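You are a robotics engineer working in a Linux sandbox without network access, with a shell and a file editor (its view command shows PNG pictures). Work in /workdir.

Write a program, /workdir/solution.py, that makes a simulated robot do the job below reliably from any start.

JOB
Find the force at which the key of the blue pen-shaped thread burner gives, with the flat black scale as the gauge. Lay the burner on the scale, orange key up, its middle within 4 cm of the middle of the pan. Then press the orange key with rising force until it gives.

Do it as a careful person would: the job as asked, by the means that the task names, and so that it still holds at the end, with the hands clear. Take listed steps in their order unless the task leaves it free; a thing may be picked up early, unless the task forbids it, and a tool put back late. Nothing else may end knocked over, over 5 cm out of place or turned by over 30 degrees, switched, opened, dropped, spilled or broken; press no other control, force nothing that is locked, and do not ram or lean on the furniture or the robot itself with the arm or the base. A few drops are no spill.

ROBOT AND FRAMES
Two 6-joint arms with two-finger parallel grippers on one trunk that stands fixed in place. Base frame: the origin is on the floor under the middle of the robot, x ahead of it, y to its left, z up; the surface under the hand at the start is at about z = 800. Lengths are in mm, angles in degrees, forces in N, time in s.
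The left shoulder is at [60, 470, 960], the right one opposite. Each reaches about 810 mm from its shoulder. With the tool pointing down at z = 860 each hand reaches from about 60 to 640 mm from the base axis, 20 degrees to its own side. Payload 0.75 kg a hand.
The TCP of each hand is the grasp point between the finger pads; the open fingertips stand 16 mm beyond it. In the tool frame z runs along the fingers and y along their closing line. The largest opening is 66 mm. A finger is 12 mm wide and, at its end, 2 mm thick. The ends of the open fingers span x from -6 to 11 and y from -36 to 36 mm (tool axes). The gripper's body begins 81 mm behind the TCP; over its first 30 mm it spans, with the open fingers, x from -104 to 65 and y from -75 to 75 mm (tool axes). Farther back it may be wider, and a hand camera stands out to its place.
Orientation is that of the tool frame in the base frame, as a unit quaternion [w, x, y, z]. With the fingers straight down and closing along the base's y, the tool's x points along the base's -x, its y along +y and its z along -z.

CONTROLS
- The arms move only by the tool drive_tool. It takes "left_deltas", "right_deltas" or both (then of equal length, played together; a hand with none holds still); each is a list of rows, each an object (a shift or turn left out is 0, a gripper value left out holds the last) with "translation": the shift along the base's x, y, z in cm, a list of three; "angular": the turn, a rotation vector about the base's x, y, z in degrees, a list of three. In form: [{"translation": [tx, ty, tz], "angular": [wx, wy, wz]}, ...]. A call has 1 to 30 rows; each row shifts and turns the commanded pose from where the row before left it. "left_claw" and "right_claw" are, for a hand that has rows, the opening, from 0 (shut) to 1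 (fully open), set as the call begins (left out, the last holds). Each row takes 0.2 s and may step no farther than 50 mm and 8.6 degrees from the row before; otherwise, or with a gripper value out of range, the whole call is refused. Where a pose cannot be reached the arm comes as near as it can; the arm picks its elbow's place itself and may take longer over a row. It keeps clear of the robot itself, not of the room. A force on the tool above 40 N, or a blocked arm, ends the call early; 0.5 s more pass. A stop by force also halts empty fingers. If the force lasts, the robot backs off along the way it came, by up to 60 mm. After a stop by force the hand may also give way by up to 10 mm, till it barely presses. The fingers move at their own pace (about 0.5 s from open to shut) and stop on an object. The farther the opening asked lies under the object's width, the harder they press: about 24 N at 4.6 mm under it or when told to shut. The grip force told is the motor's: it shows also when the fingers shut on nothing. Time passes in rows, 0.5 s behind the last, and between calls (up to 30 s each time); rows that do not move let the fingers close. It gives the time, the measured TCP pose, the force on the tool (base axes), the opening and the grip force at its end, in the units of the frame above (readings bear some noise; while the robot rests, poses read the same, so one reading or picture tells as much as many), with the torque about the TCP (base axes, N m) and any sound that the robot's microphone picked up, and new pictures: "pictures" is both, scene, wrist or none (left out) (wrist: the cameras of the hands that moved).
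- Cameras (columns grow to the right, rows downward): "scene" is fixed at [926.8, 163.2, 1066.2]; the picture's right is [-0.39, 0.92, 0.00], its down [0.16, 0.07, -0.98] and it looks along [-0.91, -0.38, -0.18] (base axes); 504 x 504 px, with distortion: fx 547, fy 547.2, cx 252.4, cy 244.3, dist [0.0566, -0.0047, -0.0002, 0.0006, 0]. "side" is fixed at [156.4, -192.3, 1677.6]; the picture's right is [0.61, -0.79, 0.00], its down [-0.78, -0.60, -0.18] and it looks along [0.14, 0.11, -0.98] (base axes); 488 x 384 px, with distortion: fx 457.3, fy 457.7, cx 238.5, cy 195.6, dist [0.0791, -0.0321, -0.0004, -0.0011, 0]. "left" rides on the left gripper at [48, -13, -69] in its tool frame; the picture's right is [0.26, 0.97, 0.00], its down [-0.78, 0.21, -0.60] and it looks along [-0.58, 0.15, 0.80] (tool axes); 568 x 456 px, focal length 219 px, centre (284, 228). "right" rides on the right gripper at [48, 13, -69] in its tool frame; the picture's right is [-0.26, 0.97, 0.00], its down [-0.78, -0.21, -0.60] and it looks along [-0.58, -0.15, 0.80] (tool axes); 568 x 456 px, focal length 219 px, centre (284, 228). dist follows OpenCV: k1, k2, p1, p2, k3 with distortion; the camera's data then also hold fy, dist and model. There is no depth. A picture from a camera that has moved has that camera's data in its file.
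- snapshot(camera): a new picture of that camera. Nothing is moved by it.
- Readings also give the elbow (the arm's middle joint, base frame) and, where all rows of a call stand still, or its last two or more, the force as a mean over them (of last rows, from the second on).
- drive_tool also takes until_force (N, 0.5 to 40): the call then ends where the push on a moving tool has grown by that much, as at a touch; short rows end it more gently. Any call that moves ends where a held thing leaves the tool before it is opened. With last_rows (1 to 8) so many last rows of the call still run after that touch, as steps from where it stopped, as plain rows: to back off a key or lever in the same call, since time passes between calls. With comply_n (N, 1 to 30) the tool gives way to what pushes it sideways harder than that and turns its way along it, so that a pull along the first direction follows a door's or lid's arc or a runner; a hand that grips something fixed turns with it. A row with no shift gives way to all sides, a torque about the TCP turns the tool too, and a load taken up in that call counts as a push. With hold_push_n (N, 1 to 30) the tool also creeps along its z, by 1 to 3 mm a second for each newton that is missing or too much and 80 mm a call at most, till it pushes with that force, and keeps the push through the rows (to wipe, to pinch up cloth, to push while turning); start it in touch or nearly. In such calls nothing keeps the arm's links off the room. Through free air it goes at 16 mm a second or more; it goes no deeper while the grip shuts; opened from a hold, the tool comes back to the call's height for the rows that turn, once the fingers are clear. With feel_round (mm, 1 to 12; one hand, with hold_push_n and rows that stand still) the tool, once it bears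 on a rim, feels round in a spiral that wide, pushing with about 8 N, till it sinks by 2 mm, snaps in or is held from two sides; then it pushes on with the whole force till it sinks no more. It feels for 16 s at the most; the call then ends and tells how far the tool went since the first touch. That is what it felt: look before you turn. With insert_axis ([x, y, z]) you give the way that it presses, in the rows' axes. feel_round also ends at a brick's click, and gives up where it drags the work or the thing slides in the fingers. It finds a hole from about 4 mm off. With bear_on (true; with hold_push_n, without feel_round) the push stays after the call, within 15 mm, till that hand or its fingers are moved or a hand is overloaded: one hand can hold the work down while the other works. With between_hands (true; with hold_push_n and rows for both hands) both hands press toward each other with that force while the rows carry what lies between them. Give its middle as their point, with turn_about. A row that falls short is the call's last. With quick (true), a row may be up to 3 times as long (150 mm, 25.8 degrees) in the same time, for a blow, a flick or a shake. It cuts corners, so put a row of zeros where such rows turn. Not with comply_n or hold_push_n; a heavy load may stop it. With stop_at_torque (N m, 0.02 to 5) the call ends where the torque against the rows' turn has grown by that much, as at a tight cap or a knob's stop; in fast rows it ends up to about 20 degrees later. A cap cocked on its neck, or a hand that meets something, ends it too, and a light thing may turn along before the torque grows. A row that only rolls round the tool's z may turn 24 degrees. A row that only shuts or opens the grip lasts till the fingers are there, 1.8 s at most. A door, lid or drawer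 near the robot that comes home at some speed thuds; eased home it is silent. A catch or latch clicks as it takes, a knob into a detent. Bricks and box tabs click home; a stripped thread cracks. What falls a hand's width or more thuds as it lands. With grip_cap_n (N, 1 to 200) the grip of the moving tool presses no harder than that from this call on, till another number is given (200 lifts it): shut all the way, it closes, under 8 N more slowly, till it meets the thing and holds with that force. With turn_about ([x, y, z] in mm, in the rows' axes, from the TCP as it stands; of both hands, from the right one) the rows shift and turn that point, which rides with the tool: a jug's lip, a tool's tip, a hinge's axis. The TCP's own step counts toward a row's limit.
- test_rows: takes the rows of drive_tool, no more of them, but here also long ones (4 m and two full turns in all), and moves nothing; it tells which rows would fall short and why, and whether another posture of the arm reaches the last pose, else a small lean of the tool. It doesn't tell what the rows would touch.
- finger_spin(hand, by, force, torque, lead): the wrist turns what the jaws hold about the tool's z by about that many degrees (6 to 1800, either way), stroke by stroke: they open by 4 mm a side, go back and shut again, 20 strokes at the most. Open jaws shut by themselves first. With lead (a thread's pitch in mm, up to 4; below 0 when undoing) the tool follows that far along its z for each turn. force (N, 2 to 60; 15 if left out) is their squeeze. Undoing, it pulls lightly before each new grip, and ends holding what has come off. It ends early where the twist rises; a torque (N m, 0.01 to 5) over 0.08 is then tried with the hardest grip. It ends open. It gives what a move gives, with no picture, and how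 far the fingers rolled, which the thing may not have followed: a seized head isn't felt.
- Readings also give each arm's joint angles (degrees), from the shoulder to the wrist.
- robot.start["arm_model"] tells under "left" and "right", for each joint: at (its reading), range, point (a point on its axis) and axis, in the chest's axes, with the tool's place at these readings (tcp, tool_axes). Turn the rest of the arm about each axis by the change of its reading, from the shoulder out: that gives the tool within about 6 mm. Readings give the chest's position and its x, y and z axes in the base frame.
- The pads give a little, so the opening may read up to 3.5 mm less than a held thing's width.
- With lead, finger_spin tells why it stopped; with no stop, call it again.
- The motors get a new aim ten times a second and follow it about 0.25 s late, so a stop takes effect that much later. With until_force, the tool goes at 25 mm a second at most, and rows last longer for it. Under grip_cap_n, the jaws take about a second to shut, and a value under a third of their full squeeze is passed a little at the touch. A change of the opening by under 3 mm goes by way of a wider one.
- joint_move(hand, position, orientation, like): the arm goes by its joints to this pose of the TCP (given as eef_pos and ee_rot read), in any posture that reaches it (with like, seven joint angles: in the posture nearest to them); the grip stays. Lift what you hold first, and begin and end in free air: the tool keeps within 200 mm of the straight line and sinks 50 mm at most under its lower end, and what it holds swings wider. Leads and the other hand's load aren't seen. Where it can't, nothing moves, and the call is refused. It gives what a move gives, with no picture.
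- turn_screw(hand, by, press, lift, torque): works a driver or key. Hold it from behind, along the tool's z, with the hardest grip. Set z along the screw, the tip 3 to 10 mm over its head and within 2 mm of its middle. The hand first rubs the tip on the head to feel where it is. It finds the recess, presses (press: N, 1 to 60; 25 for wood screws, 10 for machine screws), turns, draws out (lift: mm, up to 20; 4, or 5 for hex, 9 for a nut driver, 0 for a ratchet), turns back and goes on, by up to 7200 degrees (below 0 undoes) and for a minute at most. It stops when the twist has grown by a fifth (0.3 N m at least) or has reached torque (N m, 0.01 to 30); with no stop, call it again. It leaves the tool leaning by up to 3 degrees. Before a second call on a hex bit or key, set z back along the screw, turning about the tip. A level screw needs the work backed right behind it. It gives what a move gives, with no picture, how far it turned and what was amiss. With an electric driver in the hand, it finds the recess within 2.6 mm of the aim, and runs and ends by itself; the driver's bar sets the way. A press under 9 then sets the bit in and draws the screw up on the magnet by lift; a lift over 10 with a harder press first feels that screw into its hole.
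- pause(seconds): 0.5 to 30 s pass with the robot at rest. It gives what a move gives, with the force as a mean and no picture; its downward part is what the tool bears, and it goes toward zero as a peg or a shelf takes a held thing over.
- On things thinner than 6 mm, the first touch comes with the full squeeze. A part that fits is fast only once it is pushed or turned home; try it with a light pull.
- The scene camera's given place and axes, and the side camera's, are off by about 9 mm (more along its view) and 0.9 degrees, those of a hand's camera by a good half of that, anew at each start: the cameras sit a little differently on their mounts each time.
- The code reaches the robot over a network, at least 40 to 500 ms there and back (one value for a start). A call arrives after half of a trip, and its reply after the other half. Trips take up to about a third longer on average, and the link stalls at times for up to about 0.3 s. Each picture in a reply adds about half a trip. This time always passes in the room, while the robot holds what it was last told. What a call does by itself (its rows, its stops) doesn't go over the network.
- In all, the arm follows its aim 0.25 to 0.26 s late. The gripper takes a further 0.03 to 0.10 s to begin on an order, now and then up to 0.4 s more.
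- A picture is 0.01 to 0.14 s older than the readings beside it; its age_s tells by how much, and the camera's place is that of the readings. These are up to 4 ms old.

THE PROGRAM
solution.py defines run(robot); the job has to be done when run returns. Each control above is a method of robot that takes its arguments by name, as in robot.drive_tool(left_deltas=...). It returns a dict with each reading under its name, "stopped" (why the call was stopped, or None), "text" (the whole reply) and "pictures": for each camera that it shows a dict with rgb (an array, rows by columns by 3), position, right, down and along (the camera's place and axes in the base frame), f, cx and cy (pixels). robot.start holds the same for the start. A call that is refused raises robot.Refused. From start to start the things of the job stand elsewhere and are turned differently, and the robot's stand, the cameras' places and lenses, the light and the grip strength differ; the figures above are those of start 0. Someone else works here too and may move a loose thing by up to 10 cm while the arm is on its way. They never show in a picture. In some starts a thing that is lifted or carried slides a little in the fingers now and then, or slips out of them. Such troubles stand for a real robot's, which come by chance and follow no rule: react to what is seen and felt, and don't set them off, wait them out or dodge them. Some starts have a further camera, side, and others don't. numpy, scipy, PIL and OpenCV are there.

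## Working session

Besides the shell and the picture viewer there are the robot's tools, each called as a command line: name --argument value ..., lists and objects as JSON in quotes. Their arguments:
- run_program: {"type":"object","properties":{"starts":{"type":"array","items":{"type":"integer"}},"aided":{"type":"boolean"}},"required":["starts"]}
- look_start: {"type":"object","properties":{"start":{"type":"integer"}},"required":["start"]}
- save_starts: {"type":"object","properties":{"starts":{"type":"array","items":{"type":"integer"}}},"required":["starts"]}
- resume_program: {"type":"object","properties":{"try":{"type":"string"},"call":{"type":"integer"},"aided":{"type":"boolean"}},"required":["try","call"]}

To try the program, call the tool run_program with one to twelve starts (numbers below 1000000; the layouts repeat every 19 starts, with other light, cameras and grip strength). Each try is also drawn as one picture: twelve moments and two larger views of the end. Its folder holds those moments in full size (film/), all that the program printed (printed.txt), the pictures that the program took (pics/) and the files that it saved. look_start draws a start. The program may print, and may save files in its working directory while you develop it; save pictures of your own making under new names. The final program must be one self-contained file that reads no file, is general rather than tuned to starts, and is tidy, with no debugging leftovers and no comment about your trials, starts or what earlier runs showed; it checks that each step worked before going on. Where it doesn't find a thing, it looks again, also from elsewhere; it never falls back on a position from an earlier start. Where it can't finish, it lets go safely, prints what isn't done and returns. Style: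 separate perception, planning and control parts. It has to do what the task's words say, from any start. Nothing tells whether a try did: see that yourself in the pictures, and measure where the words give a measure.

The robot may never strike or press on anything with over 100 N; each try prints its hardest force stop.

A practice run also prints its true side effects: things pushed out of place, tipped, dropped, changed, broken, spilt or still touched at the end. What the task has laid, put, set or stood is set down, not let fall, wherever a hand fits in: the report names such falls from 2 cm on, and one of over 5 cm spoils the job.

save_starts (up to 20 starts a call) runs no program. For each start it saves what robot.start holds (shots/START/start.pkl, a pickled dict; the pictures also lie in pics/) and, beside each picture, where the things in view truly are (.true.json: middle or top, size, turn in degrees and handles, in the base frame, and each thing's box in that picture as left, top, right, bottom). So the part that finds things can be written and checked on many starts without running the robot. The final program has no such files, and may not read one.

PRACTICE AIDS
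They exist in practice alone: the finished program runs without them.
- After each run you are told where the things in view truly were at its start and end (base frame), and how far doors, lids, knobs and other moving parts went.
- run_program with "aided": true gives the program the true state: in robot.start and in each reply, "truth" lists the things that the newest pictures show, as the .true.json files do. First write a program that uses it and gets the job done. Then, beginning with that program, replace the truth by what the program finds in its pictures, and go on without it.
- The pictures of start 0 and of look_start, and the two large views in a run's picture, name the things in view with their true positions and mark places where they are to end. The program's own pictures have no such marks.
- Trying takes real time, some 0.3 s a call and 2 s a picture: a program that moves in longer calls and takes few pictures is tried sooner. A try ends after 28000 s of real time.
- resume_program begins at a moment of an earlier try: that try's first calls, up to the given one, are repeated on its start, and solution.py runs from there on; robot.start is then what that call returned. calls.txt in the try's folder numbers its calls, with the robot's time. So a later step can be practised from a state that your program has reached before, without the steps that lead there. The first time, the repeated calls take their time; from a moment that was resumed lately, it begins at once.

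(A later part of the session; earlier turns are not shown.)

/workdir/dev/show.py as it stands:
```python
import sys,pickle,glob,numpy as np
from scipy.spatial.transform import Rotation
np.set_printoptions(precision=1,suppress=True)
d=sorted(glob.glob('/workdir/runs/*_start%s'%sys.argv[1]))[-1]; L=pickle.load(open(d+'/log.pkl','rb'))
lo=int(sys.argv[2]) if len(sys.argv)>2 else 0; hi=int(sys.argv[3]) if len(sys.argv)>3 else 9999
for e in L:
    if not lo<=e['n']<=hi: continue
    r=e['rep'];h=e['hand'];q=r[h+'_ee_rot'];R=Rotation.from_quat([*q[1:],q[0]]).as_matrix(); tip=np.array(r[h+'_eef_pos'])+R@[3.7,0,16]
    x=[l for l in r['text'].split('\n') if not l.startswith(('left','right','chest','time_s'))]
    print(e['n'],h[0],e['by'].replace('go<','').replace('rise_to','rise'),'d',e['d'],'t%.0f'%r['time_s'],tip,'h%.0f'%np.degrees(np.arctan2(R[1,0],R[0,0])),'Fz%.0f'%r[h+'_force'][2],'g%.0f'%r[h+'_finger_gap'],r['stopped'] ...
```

```bash
cd /workdir; python dev/show.py 39 0 62 | cut -c1-200
```

```text
1 l travel<park d [-45.6 287.7 -43.5] t3 [289.4 388.7 995.7] h180 Fz5 g66 
2 r travel<find_passing_place d [ 56.3  42.8 -61.4] t5 [317.7 -73.7 991. ] h180 Fz-6 g66  B [402.2 -93.5 808.6] h-56 p1 r-1 S [309.8  80.5 807.7] h2 p-0 r-3 0.87=0
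3 r travel<pick_up d [  70.6   -5.3 -106. ] t10 [391.5 -81.4 885.5] h-56 Fz-2 g44  B [399.9 -89.3 810.2] h-56 p3 r-2
4 r pick_up<move_burner d [  0.5   3.7 -48.5] t12 [396.6 -76.7 840.9] h-56 Fz6 g44  B [400.3 -87.  810.2] h-55 p3 r-3
5 r pick_up<move_burner d [ -4.2   1.2 -35.9] t13 [392.8 -75.8 805.6] h-56 Fz6 g44  B [400.7 -84.9 809.8] h-55 p3 r-3
6 r pick_up<move_burner d [0. 0. 0.] t16 [390.4 -76.1 802.3] h-56 Fz4 g18  H [16.2  0.2 -8.2] h-0 p3 r-1 u0.3
7 r carry<move_burner d [ 0.   0.  37.7] t18 [386.2 -80.6 817.2] h-56 Fz-8 g18  H [ 17.    0.1 -18.7] h-0 p2 r0 u5.2
8 r carry<move_burner d [ 0.   0.  32.8] t20 [386.3 -80.  848. ] h-55 Fz-10 g18  H [ 17.    0.  -18.6] h-0 p2 r0 u36.4
9 r carry<move_burner d [-54.9  21.6  -8.4] t22 [333.7 -57.4 846. ] h-72 Fz-5 g0  H [ 17.    0.  -18.6] h-0 p2 r0 u36.4
10 r rise<free_hand d [ 0.  0. 33.] t23 [333.3 -57.9 846.5] h-72 Fz2 g0 stopped in row 1 (right hand): the held thing left the tool; the commanded pose is now the measured one stopped in row 1 (right 
11 r rise<travel d [ 0.  -0.  37.5] t24 [331.9 -59.4 867.2] h-72 Fz-9 g0 
12 r rise<travel d [ 1.4  1.6 16.8] t25 [333.  -57.6 883.2] h-72 Fz-9 g0 
13 r travel<search d [ 74.8 -38.4  76.9] t28 [405.  -87.3 981.3] h-180 Fz-9 g66  found B [367.9 -72.8 809.6] h-66 p-1 r-89 S [309.   82.1 811.9] h3 p-0 r-4
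14 r travel<find_passing_place d [-85.   17.3   8.7] t30 [323.3 -70.4 977.4] h-180 Fz6 g66  B [371.  -69.9 809.5] h-66 p1 r-84 S [309.8  81.6 808.8] h2 p0 r-3 0.86=0
15 r travel<find_passing_place d [26.7  0.4 12.6] t32 [ 347.2  -71.4 1003.2] h-180 Fz-6 g66  B [370.2 -72.5 810.3] h-66 p1 r-85 S [309.8  79.3 808.7] h2 p0 r-3 0.86=0
16 r travel<find_passing_place d [-57.2   1.4 -13.2] t34 [293.  -68.  977.9] h-180 Fz5 g66  B [371.6 -69.7 811.4] h-65 p-0 r-86 S [311.3  82.1 808.1] h2 p0 r-3 0.87=0
17 r travel<pick_up d [ 66.4  13.  -92.9] t39 [360.2 -60.6 897.2] h-65 Fz-1 g44  B [371.1 -67.5 810.3] h-66 p3 r-87
18 r pick_up<move_burner d [  5.2   5.8 -60.1] t41 [367.4 -52.4 840.7] h-65 Fz5 g44  B [371.3 -64.2 810.3] h-66 p3 r-88
19 r pick_up<move_burner d [ -1.8   0.9 -35.7] t42 [366.9 -51.9 805.3] h-65 Fz6 g44  B [371.6 -62.1 809.7] h-66 p3 r-89
20 r pick_up<move_burner d [0. 0. 0.] t45 [365.2 -53.2 802.5] h-65 Fz2 g18  H [13.9  0.1 -8.4] h-1 p4 r-90 u0.1
21 r carry<move_burner d [ 0.   0.  37.9] t47 [360.6 -58.8 815.5] h-65 Fz-9 g18  H [13.9  0.1 -8.5] h-1 p3 r-90 u12.5
22 r carry<move_burner d [ 0.   0.  25.5] t48 [361.  -57.6 841.2] h-65 Fz-10 g18  H [13.9  0.1 -8.7] h-1 p4 r-91 u38.0
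23 r carry<move_burner d [-59.6   0.  -10. ] t50 [305.2 -55.6 838.2] h-71 Fz-3 g18  H [13.9  0.2 -8.7] h-1 p4 r-92 u34.9
24 r carry<move_burner d [-38.2  -2.2   3.1] t52 [267.3 -56.9 842.7] h-75 Fz-3 g18  H [13.9  0.1 -8.8] h-1 p4 r-91 u39.1
25 r set_down<move_burner d [  0.   0. -12.] t53 [267.9 -55.5 838.8] h-75 Fz-0 g18  H [13.9  0.1 -8.7] h-1 p4 r-91 u35.8
26 r set_down<move_burner d [  0.   0. -12.] t54 [268.6 -53.7 835.9] h-75 Fz4 g18  H [13.9  0.1 -8.7] h-1 p4 r-91 u33.6
27 r set_down<move_burner d [  0.   0. -12.] t55 [268.2 -53.3 826.6] h-75 Fz5 g18  H [13.9  0.1 -8.6] h-1 p4 r-91 u24.5
28 r set_down<move_burner d [  0.   0. -12.] t56 [268.4 -53.3 814.4] h-75 Fz5 g18  H [13.9  0.1 -8.6] h-1 p4 r-90 u12.0
29 r set_down<move_burner d [ 0.  0. -7.] t58 [268.5 -53.7 807.6] h-75 Fz6 g18  H [13.9  0.1 -8.6] h-1 p4 r-90 u5.2
30 r set_down<move_burner d [ 0.  0. -2.] t59 [268.1 -53.6 805.3] h-75 Fz5 g18  H [13.9  0.1 -8.6] h-1 p4 r-90 u2.9
31 r set_down<move_burner d [ 0.  0. -2.] t60 [267.9 -53.3 804. ] h-75 Fz6 g18  H [13.9  0.1 -8.6] h-1 p4 r-90 u1.5
32 r set_down<move_burner d [ 0.  0. -2.] t61 [268.2 -53.3 802.7] h-75 Fz8 g18  H [13.9  0.1 -8.5] h-1 p4 r-90 u0.1
33 r set_down<move_burner d [ 0.  0. -2.] t62 [268.5 -52.9 802.4] h-75 Fz8 g18  H [13.9  0.1 -8.4] h-1 p5 r-90 u-0.4
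34 r set_down<move_burner d [ 0.  0. -2.] t63 [268.5 -52.3 802. ] h-75 Fz14 g18  H [13.9  0.  -8.3] h-1 p5 r-90 u-1.1
35 r let_move_burner d [0. 0. 0.] t65 [269.  -52.5 799.2] h-75 Fz10 g44 
36 r rise<let_go d [ 0.   0.  79.8] t66 [265.1 -59.2 854.7] h-75 Fz-9 g44 
37 r rise<let_go d [ 3.9  6.7 24.3] t67 [269.2 -52.  877.6] h-75 Fz-9 g44 
38 r look<let_move_burner d [0. 0. 0.] t67 [269.7 -51.1 879.7] h-75 Fz-8 g44  B [271.7 -66.4 810.5] h-76 p5 r-88 S [309.1  86.5 809.9] h3 p-0 r-4 0.90=0 found B [271.7 -66.4 810.5] h-76 p5 r-88 S [309
39 r travel<park d [  25.2 -343.2  110.3] t71 [ 293.6 -383.4 1007.5] h-179 Fz1 g44 
40 l travel<pick_up d [ -23.9 -445.4 -110.7] t75 [267.9 -48.7 880.1] h104 Fz-3 g44  B [266.2 -59.8 802.5] h-79 p-13 r-86
41 l pick_up<move_burner d [ -4.4   2.3 -47. ] t77 [264.9 -46.5 837.8] h101 Fz4 g44  B [267.5 -58.7 805.4] h-79 p-9 r-82
42 l pick_up<move_burner d [ -0.    1.4 -34.7] t78 [264.5 -44.8 803.7] h101 Fz6 g44  B [268.7 -59.6 806.4] h-79 p-7 r-83
43 l pick_up<move_burner d [0. 0. 0.] t81 [263.6 -43.5 799.1] h101 Fz4 g18  H [-12.7  -0.5  -8.7] h180 p-5 r-84 u0.8
44 l carry<lay_on_pan<move_burner d [ 0.   0.  37.2] t83 [261.1 -37.  810.2] h101 Fz-10 g18  H [-12.7  -0.4  -8.7] h-180 p-5 r-85 u8.0
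45 l carry<lay_on_pan<move_burner d [ 0.  0. 30.] t84 [261.8 -39.6 839.5] h101 Fz-9 g18  H [-12.8  -0.3  -8.4] h-180 p-6 r-84 u37.1
46 l carry<lay_on_pan d [46.1 39.2 -9.1] t86 [304.1  -4.5 836.4] h149 Fz-4 g18  H [-12.9  -0.4 -10.7] h-179 p-3 r-86 u35.6
47 l carry<lay_on_pan d [44.  44.9  2.4] t88 [347.1  36.  842.2] h-166 Fz-2 g18  H [-11.2  -0.7 -19.4] h-178 p2 r-89 u39.3
48 l carry<lay_on_pan d [42.4 43.6 -1.3] t90 [389.8  75.9 842.3] h-120 Fz-2 g18  H [  4.    0.8 -14.6] h-179 p4 r-91 u40.0
49 l carry<lay_on_pan d [20.9 27.5 -2. ] t92 [412.8 102.7 841.4] h-106 Fz-1 g18  H [  0.7   0.1 -18.4] h-179 p4 r-92 u34.9 S [310.5 103.6 822.1] h-0 p-2 r-0 0.90=215 S [310.5 103.6 822.1] h-0 p-2 r-0 
50 l lay_on_pan<move_burner d [ 0.  0. -8.] t94 [408.7 103.8 854.4] h-106 Fz0 g18  H [  2.2  -0.2 -17.4] h-180 p4 r-88 u46.0 S [310.7 104.4 823.9] h-1 p-2 r-1 0.90=0
51 l lay_on_pan<move_burner d [ 0.  0. -8.] t95 [408.4 104.  854.1] h-106 Fz2 g18  H [  2.8  -0.2 -17.3] h-180 p4 r-86 u45.3 S [311.7 103.3 824.9] h-1 p-2 r-1 0.90=0
52 l lay_on_pan<move_burner d [ 0.  0. -8.] t96 [408.4 104.  853.9] h-106 Fz1 g18  H [  2.9  -0.4 -17.5] h-180 p4 r-84 u44.6 S [311.5 103.3 824.6] h-1 p-2 r-1 0.90=0
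53 l lay_on_pan<move_burner d [ 0.  0. -8.] t97 [408.1 104.3 852.8] h-106 Fz2 g18  H [  3.2  -0.4 -17.4] h-180 p5 r-83 u43.1 S [311.5 103.9 824.6] h-1 p-2 r-1 0.90=0
54 l lay_on_pan<move_burner d [ 0.  0. -8.] t98 [408.1 104.3 852.8] h-106 Fz2 g18  H [  3.6  -0.4 -17.2] h-180 p5 r-82 u43.3 S [311.6 103.8 824.7] h-1 p-2 r-1 0.91=0
55 l lay_on_pan<move_burner d [ 0.  0. -8.] t99 [408.2 104.3 852.8] h-106 Fz2 g18  H [  3.6  -0.4 -17.2] h-180 p5 r-81 u43.2 S [311.7 103.8 824.7] h-1 p-2 r-1 0.91=0
56 l lay_on_pan<move_burner d [ 0.  0. -8.] t100 [408.2 104.3 852.8] h-106 Fz1 g18  H [  4.2  -0.4 -17. ] h-180 p5 r-80 u43.0 S [311.5 103.8 824.6] h-1 p-2 r-1 0.90=0
57 l lay_on_pan<move_burner d [ 0.  0. -8.] t101 [408.3 104.4 852.8] h-106 Fz2 g18  H [  4.2  -0.4 -17. ] h-180 p5 r-80 u43.1 S [311.5 104.  824.6] h-1 p-2 r-1 0.90=0
58 l lay_on_pan<move_burner d [ 0.  0. -8.] t102 [408.3 104.4 852.7] h-106 Fz2 g18  H [  4.   -0.4 -17. ] h-180 p5 r-80 u43.1 S [311.3 104.  824.5] h-1 p-2 r-1 0.90=0
59 l lay_on_pan<move_burner d [ 0.  0. -8.] t103 [408.3 104.4 852.7] h-106 Fz2 g18  H [  3.1  -0.4 -17.4] h-180 p5 r-84 u43.3 S [311.4 104.  824.6] h-1 p-2 r-1 0.90=0
60 l lay_on_pan<move_burner d [ 0.  0. -8.] t104 [408.4 104.4 852.6] h-106 Fz2 g18  H [  3.5  -0.4 -17.2] h-180 p5 r-83 u43.1 S [311.5 104.  824.5] h-1 p-2 r-1 0.90=0
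61 l lay_on_pan<move_burner d [ 0.  0. -8.] t105 [408.4 104.5 852.5] h-106 Fz1 g18  H [  3.5  -0.4 -17.3] h-180 p5 r-82 u42.8 S [311.8 103.9 824.7] h-1 p-2 r-1 0.91=0
62 l lay_on_pan<move_burner d [ 0.  0. -8.] t106 [408.4 104.5 852.5] h-106 Fz2 g18  H [  3.6  -0.4 -17.3] h-180 p5 r-82 u42.9 S [311.4 104.  824.5] h-1 p-2 r-1 0.89=0
```

```bash
cd /workdir && ls src dev runs | head -100 && cat src/10_head.py src/20_camera.py src/30_fit.py
```

```text
dev:
a1.py
a2.py
a3.py
a4.py
base.py
build.sh
common.py
dims.py
e1.py
e2.py
e3.py
e4.py
fing.pkl
fing.py
glyphs.pkl
glyphs.py
glyphs2.py
grid.py
ramp.py
show.py
t1.py
t2.py
t3.py
t4.py
t5.py
t6.py
t7.py
t8.py
trace.py
xlib.py
xper.py

runs:
002_start0
003_start2
004_start2
005_start3
006_start11
007_start19
007_start21
007_start26
008_start39
008_start41
008_start42
008_start43
008_start44
008_start46
008_start47
008_start48
008_start49
008_start50
008_start52
008_start54

src:
10_head.py
20_camera.py
30_fit.py
40_burner.py
50_scale.py
55_table.py
60_plan.py
70_arm.py
80_job.py
"""Finds the force at which the thread burner's key gives, with the scale as the gauge.

The burner is laid on the middle of the pan. Its key is then pressed with shut fingertips in
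small steps, while the same hand's camera reads the display, until the key clicks.

Lengths are in mm, angles in degrees, and places are in the base frame unless said otherwise.
"""
import itertools
from contextlib import suppress
from dataclasses import dataclass
from functools import cached_property

import cv2
import numpy as np
from scipy.ndimage import distance_transform_edt, gaussian_filter, map_coordinates
from scipy.optimize import least_squares
from scipy.spatial.transform import Rotation

HANDS = ("left", "right")
UP = np.array([0.0, 0.0, 1.0])
TABLE_Z = 800.0

# Fingers, in the tool frame.
TIP_MIDDLE = np.array([3.7, 0.0, 16.0])
FULL_GAP = 66.0

# The burner: origin at its middle, x toward its nose, z through its key.
BURNER_HALF = 9.05
BURNER_REAR, BURNER_FRONT, BURNER_END = -69.5, 28.7, 69.5
KEY_TOP = np.array([14.7, 0.0, 12.7])
GRIP_X = -14.0

# The scale: origin at the middle of its display, x toward the pan, y to the reader's left.
SCALE_HEIGHT = 18.0
DISPLAY_HALF = np.array([12.1, 30.1])
PAN_MIDDLE = np.array([104.0, 0.0, 0.0])
SCALE_SPAN = np.array([[-24.0, -85.0], [196.0, 85.0]])


class Disturbed(Exception):
    """A step did not go as planned; it can be tried again after a new look."""


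class GiveUp(Exception):
    """The job cannot be finished; the text says why."""


# ======================================================================================
# Geometry
# ======================================================================================

def turn(vector):
    """Rotation matrix of a rotation vector in degrees."""
    return Rotation.from_rotvec(vector, degrees=True).as_matrix()


def turn_vector(matrix):
    return Rotation.from_matrix(matrix).as_rotvec(degrees=True)


def wrap(angle):
    return (angle + 180.0) % 360.0 - 180.0


def bearing(vector):
    return float(np.degrees(np.arctan2(vector[1], vector[0])))


def flat_distance(a, b):
    return float(np.hypot(a[0] - b[0], a[1] - b[1]))


@dataclass
class Pose:
    """A frame: its axes as the columns of a matrix, and its origin."""
    axes: np.ndarray
    origin: np.ndarray

    def point(self, local):
        return np.asarray(local, float) @ self.axes.T + self.origin

    def local(self, point):
        return (np.asarray(point, float) - self.origin) @ self.axes

    def __matmul__(self, other):
        return Pose(self.axes @ other.axes, self.point(other.origin))

    def inverse(self):
        return Pose(self.axes.T, -self.origin @ self.axes)

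    @property
    def heading(self):
        return bearing(self.axes[:, 0])

    @property
    def roll(self):
        """Turn about the own x axis, away from z up."""
        return float(np.degrees(np.arctan2(self.axes[2, 1], self.axes[2, 2])))


def lying(origin, heading, roll=0.0):
    return Pose(turn(UP * heading) @ turn([roll, 0, 0]), np.array(origin, float))


# ======================================================================================
# Perception: the hand cameras
# ======================================================================================

def nominal_mount(hand):
    """A hand camera's nominal pose in the tool frame (axes: right, down, along)."""
    side = 1.0 if hand == "left" else -1.0
    rows = [[0.256 * side, 0.967, 0.0], [-0.776, 0.206 * side, -0.596], [-0.577, 0.153 * side, 0.803]]
    return Pose(Rotation.from_matrix(np.transpose(rows)).as_matrix(), np.array([47.7, -12.5 * side, -70.0]))


def to_pixels(picture, in_camera):
    centre = np.array([picture["cx"], picture["cy"]]) - 0.5
    return in_camera[..., :2] / np.maximum(in_camera[..., 2:], 1.0) * picture["f"] + centre


def sample(image, pixels):
    return map_coordinates(image, [pixels[..., 1], pixels[..., 0]], order=1, mode="nearest")


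def find_edges(image, pixels, normals, reach):
    """Along each normal, the place where the image falls most steeply, and by how much per pixel."""
    steps = np.arange(-reach, reach + 0.01, 0.25)
    line = pixels[:, None] + steps[None, :, None] * normals[:, None]
    fall = sample(image, line - 0.75 * normals[:, None]) - sample(image, line + 0.75 * normals[:, None])
    best = np.argmax(fall * (1.0 - 0.3 * (steps / reach) ** 2), axis=1)
    return pixels + steps[best, None] * normals, fall[np.arange(len(best)), best] / 1.5


def finger_ridges(gap, side, back):
    """A finger's ridges near-outer, near-inner, far-inner and far-outer, `back` behind its tip."""
    outer, inner = gap / 2 + 0.3 + 0.44 * back, gap / 2 - 0.15 + 0.095 * back
    near, far = 8.7 + 0.2 * back, -1.3 - 0.35 * back
    return np.array([[near, side * outer, 16.0 - back], [near, side * inner, 16.0 - back],
                     [far, side * inner, 15.0 - back], [far, side * outer, 15.0 - back]])


def finger_outline(gap):
    """Points on the outline of the open fingertips, and the direction of the outline at each."""
    points, directions = [], []
    for side in (-1, 1):
        tip, root = finger_ridges(gap, side, 0.0), finger_ridges(gap, side, 22.0)
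        for start, end, shares in ((root[0], tip[0], np.linspace(0.0, 0.92, 14)),
                                   (tip[0], tip[2], np.linspace(0.25, 0.75, 6)),
                                   (tip[2], root[2], np.linspace(0.08, 1.0, 14))):
            points.append(start + shares[:, None] * (end - start))
            directions.append(np.tile(side * (end - start) / np.linalg.norm(end - start), (len(shares), 1)))
    return np.vstack(points), np.vstack(directions)


def calibrate_mount(hand, picture, gap):
    """Where the camera truly sits on the hand, from its view of the open fingertips; or None."""
    nominal = nominal_mount(hand)
    points, directions = finger_outline(gap)
    darkness = -np.log(gaussian_filter(picture["rgb"].mean(axis=2), 0.8) + 8.0)

    def mount_of(error):
        return nominal @ Pose(turn(error[3:]), error[:3])

    def outline(mount):
        pixels = to_pixels(picture, mount.local(points))
        along = to_pixels(picture, mount.local(points + directions)) - pixels
        normals = np.column_stack([-along[:, 1], along[:, 0]])
        return pixels, normals / np.linalg.norm(normals, axis=1, keepdims=True)

    _, normals = outline(nominal)
    across = np.arange(-13.0, 13.1, 1.25)
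    shifts = np.array(list(itertools.product(across, across, np.arange(-24.0, 24.1, 3.0))))
    pixels = to_pixels(picture, nominal.local(points)[None] - shifts[:, None])
    contrast = sample(darkness, pixels - 3.0 * normals) - sample(darkness, pixels + 3.0 * normals)
    error = np.r_[shifts[np.argmax(np.clip(contrast, -0.3, 0.4).mean(axis=1))], 0.0, 0.0, 0.0]
    spread = np.array([4.0, 4.0, 8.0, 0.4, 0.4, 0.4])
    for reach in (5.0, 3.0, 2.0):
        pixels, normals = outline(mount_of(error))
        edges, fall = find_edges(-np.exp(-darkness), pixels, normals, reach)
        weight = np.clip(fall / 5.0, 0.0, 1.0)

        def misses(trial):
            return ((to_pixels(picture, mount_of(trial).local(points)) - edges) * normals).sum(axis=1)

        error = least_squares(lambda trial: np.r_[weight * misses(trial) / 0.3, trial / spread],
                              error, loss="soft_l1").x
    agree = ((np.abs(misses(error)) < 1.0) & (fall > 1.5)).reshape(2, -1).mean(axis=1)
    return mount_of(error) if agree.min() > 0.6 else None


def grey_of(picture):
    """The camera's colour cast: the colour that most of the lit picture has, at unit brightness."""
    pixels = picture["rgb"][::3, ::3].reshape(-1, 3).astype(float)
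    level = pixels.mean(axis=1)
    lit = pixels[(level > np.percentile(level, 40)) & (level < 235)]
    return np.median(lit / lit.mean(axis=1, keepdims=True), axis=0)


class View:
    """One picture of a hand camera, with its pose and with the colours that tell things apart."""

    def __init__(self, picture, tool, mount, gap, grey):
        self.picture, self.tool, self.gap = picture, tool, gap
        self.camera = tool @ mount
        self.rgb = cv2.GaussianBlur((picture["rgb"] / grey).astype(np.float32), (0, 0), 0.7)

    def project(self, points):
        return to_pixels(self.picture, self.camera.local(points))

    def on_level(self, pixels, z):
        """Where the rays through these pixels meet the level z."""
        centre = np.array([self.picture["cx"], self.picture["cy"]]) - 0.5
        flat = (np.asarray(pixels, float) - centre) / self.picture["f"]
        rays = np.concatenate([flat, np.ones_like(flat[..., :1])], axis=-1) @ self.camera.axes.T
        return self.camera.origin + rays * (z - self.camera.origin[2]) / np.minimum(rays[..., 2:], -1e-3)

    def shows(self, pixels):
        """Which pixels lie in the picture and are not hidden by a finger."""
        rows, columns = self.fingers.shape
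        inside = np.all((pixels > 2) & (pixels < [columns - 3, rows - 3]), axis=-1)
        return inside & (sample(self.fingers, pixels) < 0.5)

    @cached_property
    def fingers(self):
        mask = np.zeros(self.rgb.shape[:2], np.uint8)
        for side in (-1, 1):
            corners = np.vstack([finger_ridges(self.gap, side, back) for back in (0.0, 62.0)])
            outline = cv2.convexHull(np.round(self.project(self.tool.point(corners))).astype(np.int32))
            cv2.fillConvexPoly(mask, outline, 1)
        return cv2.dilate(mask, np.ones((7, 7), np.uint8)).astype(np.float32)

    @cached_property
    def light(self):
        return self.rgb.mean(axis=2)

    @cached_property
    def blue(self):
        red, _, blue = np.moveaxis(self.rgb, 2, 0)
        return np.maximum(1.7 * (blue - red) / (blue + red + 150.0), -0.04)

    @cached_property
    def orange(self):
        red, _, blue = np.moveaxis(self.rgb, 2, 0)
        return 1.4 * (red - blue) / (red + blue + 150.0)

    @cached_property
    def white(self):
        return self.rgb.min(axis=2) / 255.0

    @cached_property
    def green(self):
        red, green, blue = np.moveaxis(self.rgb, 2, 0)
        return (green - (red + blue) / 2) / 200.0


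    @cached_property
    def screen(self):
        return self.green + 0.15 * self.light / 255.0

    @cached_property
    def sharp(self):
        return self.picture["rgb"].mean(axis=2)

# ======================================================================================
# Perception: fitting a model's outline to a picture
# ======================================================================================

@dataclass
class Part:
    """A convex part of a model, the colour that marks it and the least step at its edge."""
    corners: np.ndarray
    colour: str
    step: float


def rounded_box(low, high, radius):
    """Points on a box with rounded edges."""
    directions = np.array([d for d in itertools.product((0, 1, 2), repeat=3) if max(d) == 2], float)
    directions /= np.linalg.norm(directions, axis=1, keepdims=True)
    middle, half = np.add(low, high) / 2, np.subtract(high, low) / 2 - radius
    return np.vstack([middle + np.multiply(signs, half + radius * directions)
                      for signs in itertools.product((-1, 1), repeat=3)])


def rod(*rings):
    """Points on a body of revolution about x; each ring is (x, radius)."""
    angles = np.linspace(0.0, 2 * np.pi, 20, endpoint=False)
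    return np.vstack([np.column_stack([np.full(20, x), r * np.cos(angles), r * np.sin(angles)]) for x, r in rings])


def silhouette(view, pose, part):
    """The corners that make up a part's outline, and their pixels, anticlockwise."""
    pixels = view.project(pose.point(part.corners)).astype(np.float32)
    order = cv2.convexHull(pixels, returnPoints=False)[:, 0]
    return part.corners[order], pixels[order].astype(float)


def inside(outline, pixels, margin):
    """Which pixels lie within a convex outline that is widened by the margin."""
    sides = np.roll(outline, -1, axis=0) - outline
    normals = np.column_stack([sides[:, 1], -sides[:, 0]])
    normals /= np.maximum(np.linalg.norm(normals, axis=1, keepdims=True), 1e-9)
    return (((pixels[:, None] - outline[None]) * normals).sum(axis=2) < margin).all(axis=1)


def outline_points(view, pose, part):
    """Evenly spread model points on a part's outline, their pixels and the outward normals."""
    corners, pixels = silhouette(view, pose, part)
    sides = np.roll(pixels, -1, axis=0) - pixels
    lengths = np.maximum(np.linalg.norm(sides, axis=1), 1e-6)
    ends = np.cumsum(lengths)
    places = np.linspace(0.0, ends[-1], int(np.clip(ends[-1] / 2.5, 16, 160)), endpoint=False)
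    side = np.searchsorted(ends, places, side="right")
    share = 1.0 - (ends[side] - places) / lengths[side]
    points = corners[side] + share[:, None] * (np.roll(corners, -1, axis=0) - corners)[side]
    normals = np.column_stack([sides[side, 1], -sides[side, 0]]) / lengths[side, None]
    return points, view.project(pose.point(points)), normals


def fit_outline(view, guess, edges_of, reaches, shift_spread, tilt_spread):
    """The pose near the guess at which a model's outline meets the edges in the picture.

    edges_of(view, pose) lists (part, points, pixels, normals) of the outline that should show.
    Returns the pose and the share of that outline that was met.
    """
    spread = np.array([shift_spread] * 3 + [tilt_spread, tilt_spread, 15.0])
    change, met = np.zeros(6), 0.0

    def pose_of(trial):
        return Pose(turn(trial[3:]) @ guess.axes, guess.origin + trial[:3])

    for reach in reaches:
        found = []
        for part, points, pixels, normals in edges_of(view, pose_of(change)):
            if len(points):
                edges, fall = find_edges(getattr(view, part.colour), pixels, normals, reach)
                found.append((points, edges, normals, np.clip(fall / part.step - 0.5, 0.0, 1.0)))
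        if sum(len(entry[0]) for entry in found) < 12:
            return guess, 0.0
        points, edges, normals, weight = (np.concatenate(column) for column in zip(*found))

        def misses(trial):
            return ((view.project(pose_of(trial).point(points)) - edges) * normals).sum(axis=1)

        change = least_squares(lambda trial: np.r_[weight * misses(trial) / max(0.8, reach / 3), trial / spread],
                               change, loss="soft_l1", max_nfev=12).x
        met = float(np.mean((np.abs(misses(change)) < 1.3) & (weight > 0.3)))
    return pose_of(change), met


def blobs(mask, least):
    """The pixels of each patch of a mask, largest patch first."""
    count, labels, stats, _ = cv2.connectedComponentsWithStats(mask.astype(np.uint8))
    for label in sorted(range(1, count), key=lambda k: -stats[k, cv2.CC_STAT_AREA]):
        if stats[label, cv2.CC_STAT_AREA] >= least:
            yield np.argwhere(labels == label)[:, ::-1].astype(float)


def footprint(view, pixels, z):
    """Middle, heading, length and width of the box round a patch that lies at the level z."""
    points = view.on_level(pixels, z)[:, :2].astype(np.float32)
    middle, (length, width), angle = cv2.minAreaRect(points)
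    if width > length:
        length, width, angle = width, length, angle + 90.0
    return np.array([*middle, z]), angle, length, width
```

```bash
cd /workdir && cat src/40_burner.py src/50_scale.py
```

```text
# ======================================================================================
# Perception: the burner
# ======================================================================================

BARREL = Part(rounded_box([BURNER_REAR, -BURNER_HALF, -BURNER_HALF], [BURNER_FRONT, BURNER_HALF, BURNER_HALF], 5.4),
              "blue", 0.02)
KEY = Part(rounded_box([6.85, -4.9, 8.0], [22.55, 4.9, KEY_TOP[2]], 1.0), "orange", 0.05)
CONE = Part(rod((27.8, 8.6), (47.5, 5.1)), "white", 0.025)
FERRULE = Part(rod((47.5, 4.1), (54.5, 4.1)), "orange", 0.03)
BLUE_LEAST, ORANGE_LEAST = 0.09, 0.16
SIGHT = 450.0


def key_faces_camera(view, pose):
    return pose.local(view.camera.origin)[2] > KEY_TOP[2]


def burner_edges(view, pose):
    barrel, key, cone, ferrule = (silhouette(view, pose, part)[1] for part in (BARREL, KEY, CONE, FERRULE))
    key_shows = key_faces_camera(view, pose)
    edges = []
    for part, covers in ((BARREL, [cone, key] if key_shows else [cone]), (KEY, [] if key_shows else [barrel]),
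                         (CONE, [barrel, ferrule]), (FERRULE, [cone])):
        points, pixels, normals = outline_points(view, pose, part)
        clear = view.shows(pixels)
        for cover in covers:
            clear &= ~inside(cover, pixels, 1.5)
        edges.append((part, points[clear], pixels[clear], normals[clear]))
    return edges


def colour_share(view, points, image, least):
    """The share of the points in view that have a colour, or None if too few are in view."""
    pixels = view.project(points)
    pixels = pixels[view.shows(pixels)]
    return float(np.mean(sample(image, pixels) > least)) if len(pixels) >= 3 else None


def colours_agree(view, pose):
    """Whether barrel, cone and key have their colours where the pose puts them."""
    def line(low, high, y, z):
        return np.column_stack([np.linspace(low, high, 8), np.full(8, y), np.full(8, z)])

    flanks = np.vstack([line(-50.0, -5.0, y, z) for y, z in ((4, 4), (-4, 4), (4, -4), (-4, -4))])
    blue = colour_share(view, pose.point(flanks), view.blue, BLUE_LEAST * 0.7)
    barrel_white = np.median(sample(view.white, view.project(pose.point(flanks))))
    white = colour_share(view, pose.point(line(38.0, 44.0, 0, 0)), view.white - 1.3 * barrel_white, 0.0)
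    key_line = pose.point(line(9.0, 20.5, 0, KEY_TOP[2] - 0.5))
    orange = colour_share(view, key_line, view.orange, ORANGE_LEAST) if key_faces_camera(view, pose) else None
    marks = [share for share in (white, orange) if share is not None]
    return bool(marks) and min(marks) > 0.5 and (blue is None or blue > 0.5)


def track_burner(view, expected):
    """The burner's pose if it is within a few millimetres of where it is expected, else None."""
    pose, met = fit_outline(view, expected, burner_edges, (7.0, 4.0, 2.5), 6.0, 3.0)
    return pose if met > 0.6 and colours_agree(view, pose) else None


def track_held_burner(view, expected):
    """The burner's pose between the fingers, also where it has slid or swung in them; or None."""
    slides = sorted(itertools.product((0.0, 12.0, -12.0), (0.0, -6.0), (0.0, 15.0, -15.0, 30.0, -30.0)),
                    key=np.linalg.norm)
    grip = Pose(np.eye(3), np.array([GRIP_X, 0.0, 0.0]))
    for along, down, swing in slides:
        guess = expected @ grip @ Pose(turn([0.0, swing, 0.0]), np.array([along, 0.0, down])) @ grip.inverse()
        pose, met = fit_outline(view, guess, burner_edges, (12.0, 7.0, 4.0, 2.5), 6.0, 4.0)
        if met > 0.7 and colours_agree(view, pose):
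            return pose
    return None


def burner_guesses(view, patch, rest_z):
    """Poses that a blue patch may stand for: either way round, and rolled every way."""
    middle, heading, length, width = footprint(view, patch, rest_z + BURNER_HALF)
    if not (25.0 < length < 140.0 and 10.0 < width < 45.0) or flat_distance(middle, view.camera.origin) > SIGHT:
        return
    outline = cv2.convexHull(patch.astype(np.float32))[:, 0].astype(float)
    keys = [spot.mean(axis=0) for spot in blobs(view.orange > ORANGE_LEAST, 6)]
    keys = [spot for spot in keys if inside(outline, spot[None], 5.0)[0]]
    for roll, way in itertools.product((0.0, 90.0, -90.0, 180.0), (heading, heading + 180.0)):
        pose = lying(middle, way, roll)
        if not keys:
            yield lying(pose.point([length / 2 - BURNER_FRONT - 3.0, 0, 0]), way, roll)
        elif roll != 180.0:
            key = pose.point(KEY_TOP - [0, 0, 1])
            shift = pose.local(view.on_level(keys[0], key[2]))[0] - KEY_TOP[0]
            if length / 2 - KEY_TOP[0] - shift < 25.0:
                yield lying(pose.point([shift, 0, 0]), way, roll)


def find_burner(view):
    """The burner's pose, wherever in the picture it lies and however it is rolled; or None."""
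    mask = cv2.morphologyEx((view.blue > BLUE_LEAST).astype(np.uint8), cv2.MORPH_CLOSE, np.ones((5, 5), np.uint8))
    best, best_met = None, 0.65
    for patch, rest_z in itertools.product(itertools.islice(blobs(mask, 120), 5), (TABLE_Z, TABLE_Z + SCALE_HEIGHT)):
        for guess in burner_guesses(view, patch, rest_z):
            pose, met = fit_outline(view, guess, burner_edges, (10.0, 7.0, 4.0, 2.5), 14.0, 4.0)
            if met > best_met and colours_agree(view, pose):
                best, best_met = pose, met
                if met > 0.85 and key_is_up(pose) and key_seen(view, pose):
                    return pose
    return best


def key_is_up(pose):
    return pose.axes[2, 2] > 0.94


def key_seen(view, pose):
    return bool(view.shows(view.project(pose.point(KEY_TOP)[None]))[0]) and key_faces_camera(view, pose)


# ======================================================================================
# Perception: the scale and its display
# ======================================================================================

DISPLAY = Part(np.array([[sx * DISPLAY_HALF[0], sy * DISPLAY_HALF[1], 0.0] for sx in (-1, 1) for sy in (-1, 1)]),
               "screen", 0.008)
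GREEN_LEAST, LEGIBLE = 0.025, 0.8

# The display's type, 0 to 9 and g. Measures of the type are in ems.
TYPE = """\
.......... .......... .......... .......... .......... .......... .......... .......... .......... .......... ..+++..++.
..+####+.. ...+##+... ..+####+.. ..+####+.. .....+##+. .+#######. ..++###+.. .########. ..+####+.. ..+####... .+#######.
.+##+###.. .++###+... .+######+. .+##+###+. ....+###+. .+##+++++. .+######+. .########. .+##++##+. .+##+###.. +##+.+###.
.##+..##+. .+#+##+... +##+..###. .##+..+##. ....####+. .+#+...... .+#+..+++. ......+#+. .##+..+##. +##+..##+. ##+...+##.
+##+..+##. .+..##+... .++...+##. ......+##. ...##+##+. .+#+...... +##....... ......##.. .##+..+##. +##...+##. ##+...+##.
+##...+##. ....##+... ......##+. .....+##+. ..+#++##+. .###+##+.. +##++++... .....##+.. .+##..##+. +##...+##. ##+...+##.
+##...+##. ....##+... .....+##+. ...+###+.. ..##..##+. .########. +#######+. ....+##... ..+####+.. +##+..+##. ###...+##.
+##...+##. ....##+... ....###+.. ...+####+. .+#...##+. .+++..+##. +##+..###. ....##+... .+##++##+. .########. +##+.+###.
+##...+##. ....##+... ..+###.... ......+##. +#+..+##+. .......##+ +##...+##. ...+##.... +##+..+##. ..+++++##. .###++###.
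+##+..+##. ....##+... ..##+..... ......+##+ #########+ .......##+ +##...+##. ...##+.... +##...+##+ ......+#+. ..+++.+##.
.##+..##+. ....##+... .+##...... +##+..+##+ ++++++##++ .##+..+##. .##+..+#+. ...##+.... +##+..+##+ .++...##+. ......+#+.
.+##++##.. .+++###+++ +#######+. .#######+. ......##.. .+###+##+. .+##++##+. ..+##..... .###++##+. .###+###.. +##+.+##+.
..+###+... .+#######+ +########. ..+####+.. ......##.. ..+####+.. ..+###++.. ..+##..... ..+####+.. ..+###+... .+#####+..
.......... .......... .......... .......... .......... .......... .......... .......... .......... .......... .........."""
DOT, DIGIT_WIDTH, UNIT_WIDTH = 0.056, 0.556, 0.889
DOTS = DOT * np.array([(column - 4.5, row - 6.5) for row in range(14) for column in range(10)])
NUDGES = DOT * np.array(list(itertools.product(np.arange(-1.5, 1.6, 0.5), repeat=2)))


def pattern(patches):
    """Glyph patches without their shading, at unit length."""
    plane = np.column_stack([np.ones(len(DOTS)), DOTS])
    rest = patches - patches @ np.linalg.pinv(plane).T @ plane.T
    return rest / np.maximum(np.linalg.norm(rest, axis=-1, keepdims=True), 1e-6)


def glyph_patterns():
    ink = np.array([[[".+#".index(dot) for dot in word] for word in line.split()] for line in TYPE.splitlines()], float)
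    return pattern(gaussian_filter(ink.swapaxes(0, 1), (0.0, 0.6, 0.6)).reshape(11, -1))


GLYPHS = glyph_patterns()


def decipher(view, scale):
    """How well the likeliest number fits the display, from 0 to 1, and that number."""
    grams, best = 0, 0.0
    for count in (1, 2, 3, 4):
        width = DIGIT_WIDTH * count + UNIT_WIDTH
        em = min(21.6, 51.6 / width)
        cells = np.array([(DIGIT_WIDTH * (k + 0.5) - width / 2, -0.105) for k in range(count)]
                         + [(width / 2 - 0.305, 0.08)])
        right, down = np.moveaxis(em * (cells[:, None, None] + NUDGES[:, None] + DOTS), -1, 0)
        pixels = view.project(scale.point(np.stack([-down, -right, 0.0 * down], axis=-1)))
        if view.shows(pixels[:, len(NUDGES) // 2]).mean(axis=1).min() < 0.9:
            continue
        likeness = (pattern(-sample(view.sharp, pixels)) @ GLYPHS.T).max(axis=1)
        digits = likeness[:-1, :10]
        worst = min(digits.max(axis=1).min(), likeness[-1, 10])
        if worst > best:
            grams, best = int("".join(map(str, digits.argmax(axis=1)))), worst
    return best, grams


def read_display(view, scale):
    """The grams that the display shows, or None if it cannot be read."""
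    likeness, grams = decipher(view, scale)
    return grams if likeness > LEGIBLE else None


def display_edges(view, pose):
    points, pixels, normals = outline_points(view, pose, DISPLAY)
    clear = view.shows(pixels) & (np.abs(np.abs(points[:, :2]) - DISPLAY_HALF).max(axis=1) > 1.5)
    return [(DISPLAY, points[clear], pixels[clear], normals[clear])]


def track_scale(view, expected):
    """The scale's pose if its display is within a few millimetres of where it is expected, else None."""
    pose, met = fit_outline(view, expected, display_edges, (9.0, 5.0, 2.5), 10.0, 3.0)
    return pose if met > 0.8 else None


def find_scale(view):
    """The scale's pose, from its pale green display and the way that the text on it runs; or None."""
    mask = cv2.morphologyEx(((view.green > GREEN_LEAST) & (view.light > 70)).astype(np.uint8),
                            cv2.MORPH_OPEN, np.ones((2, 2), np.uint8))
    mask = cv2.morphologyEx(mask, cv2.MORPH_CLOSE, np.ones((5, 5), np.uint8))
    for patch in itertools.islice(blobs(mask, 120), 12):
        middle, heading, length, width = footprint(view, patch, TABLE_Z + SCALE_HEIGHT)
        if not (40.0 < length < 85.0 and 17.0 < width < 40.0):
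            continue
        pose, met = fit_outline(view, lying(middle, heading + 90.0), display_edges, (12.0, 8.0, 5.0, 2.5), 14.0, 3.0)
        pose = max(pose, pose @ lying([0, 0, 0], 180.0), key=lambda way: decipher(view, way))
        if met > 0.7 and read_display(view, pose) is not None:
            return pose
    return None
```

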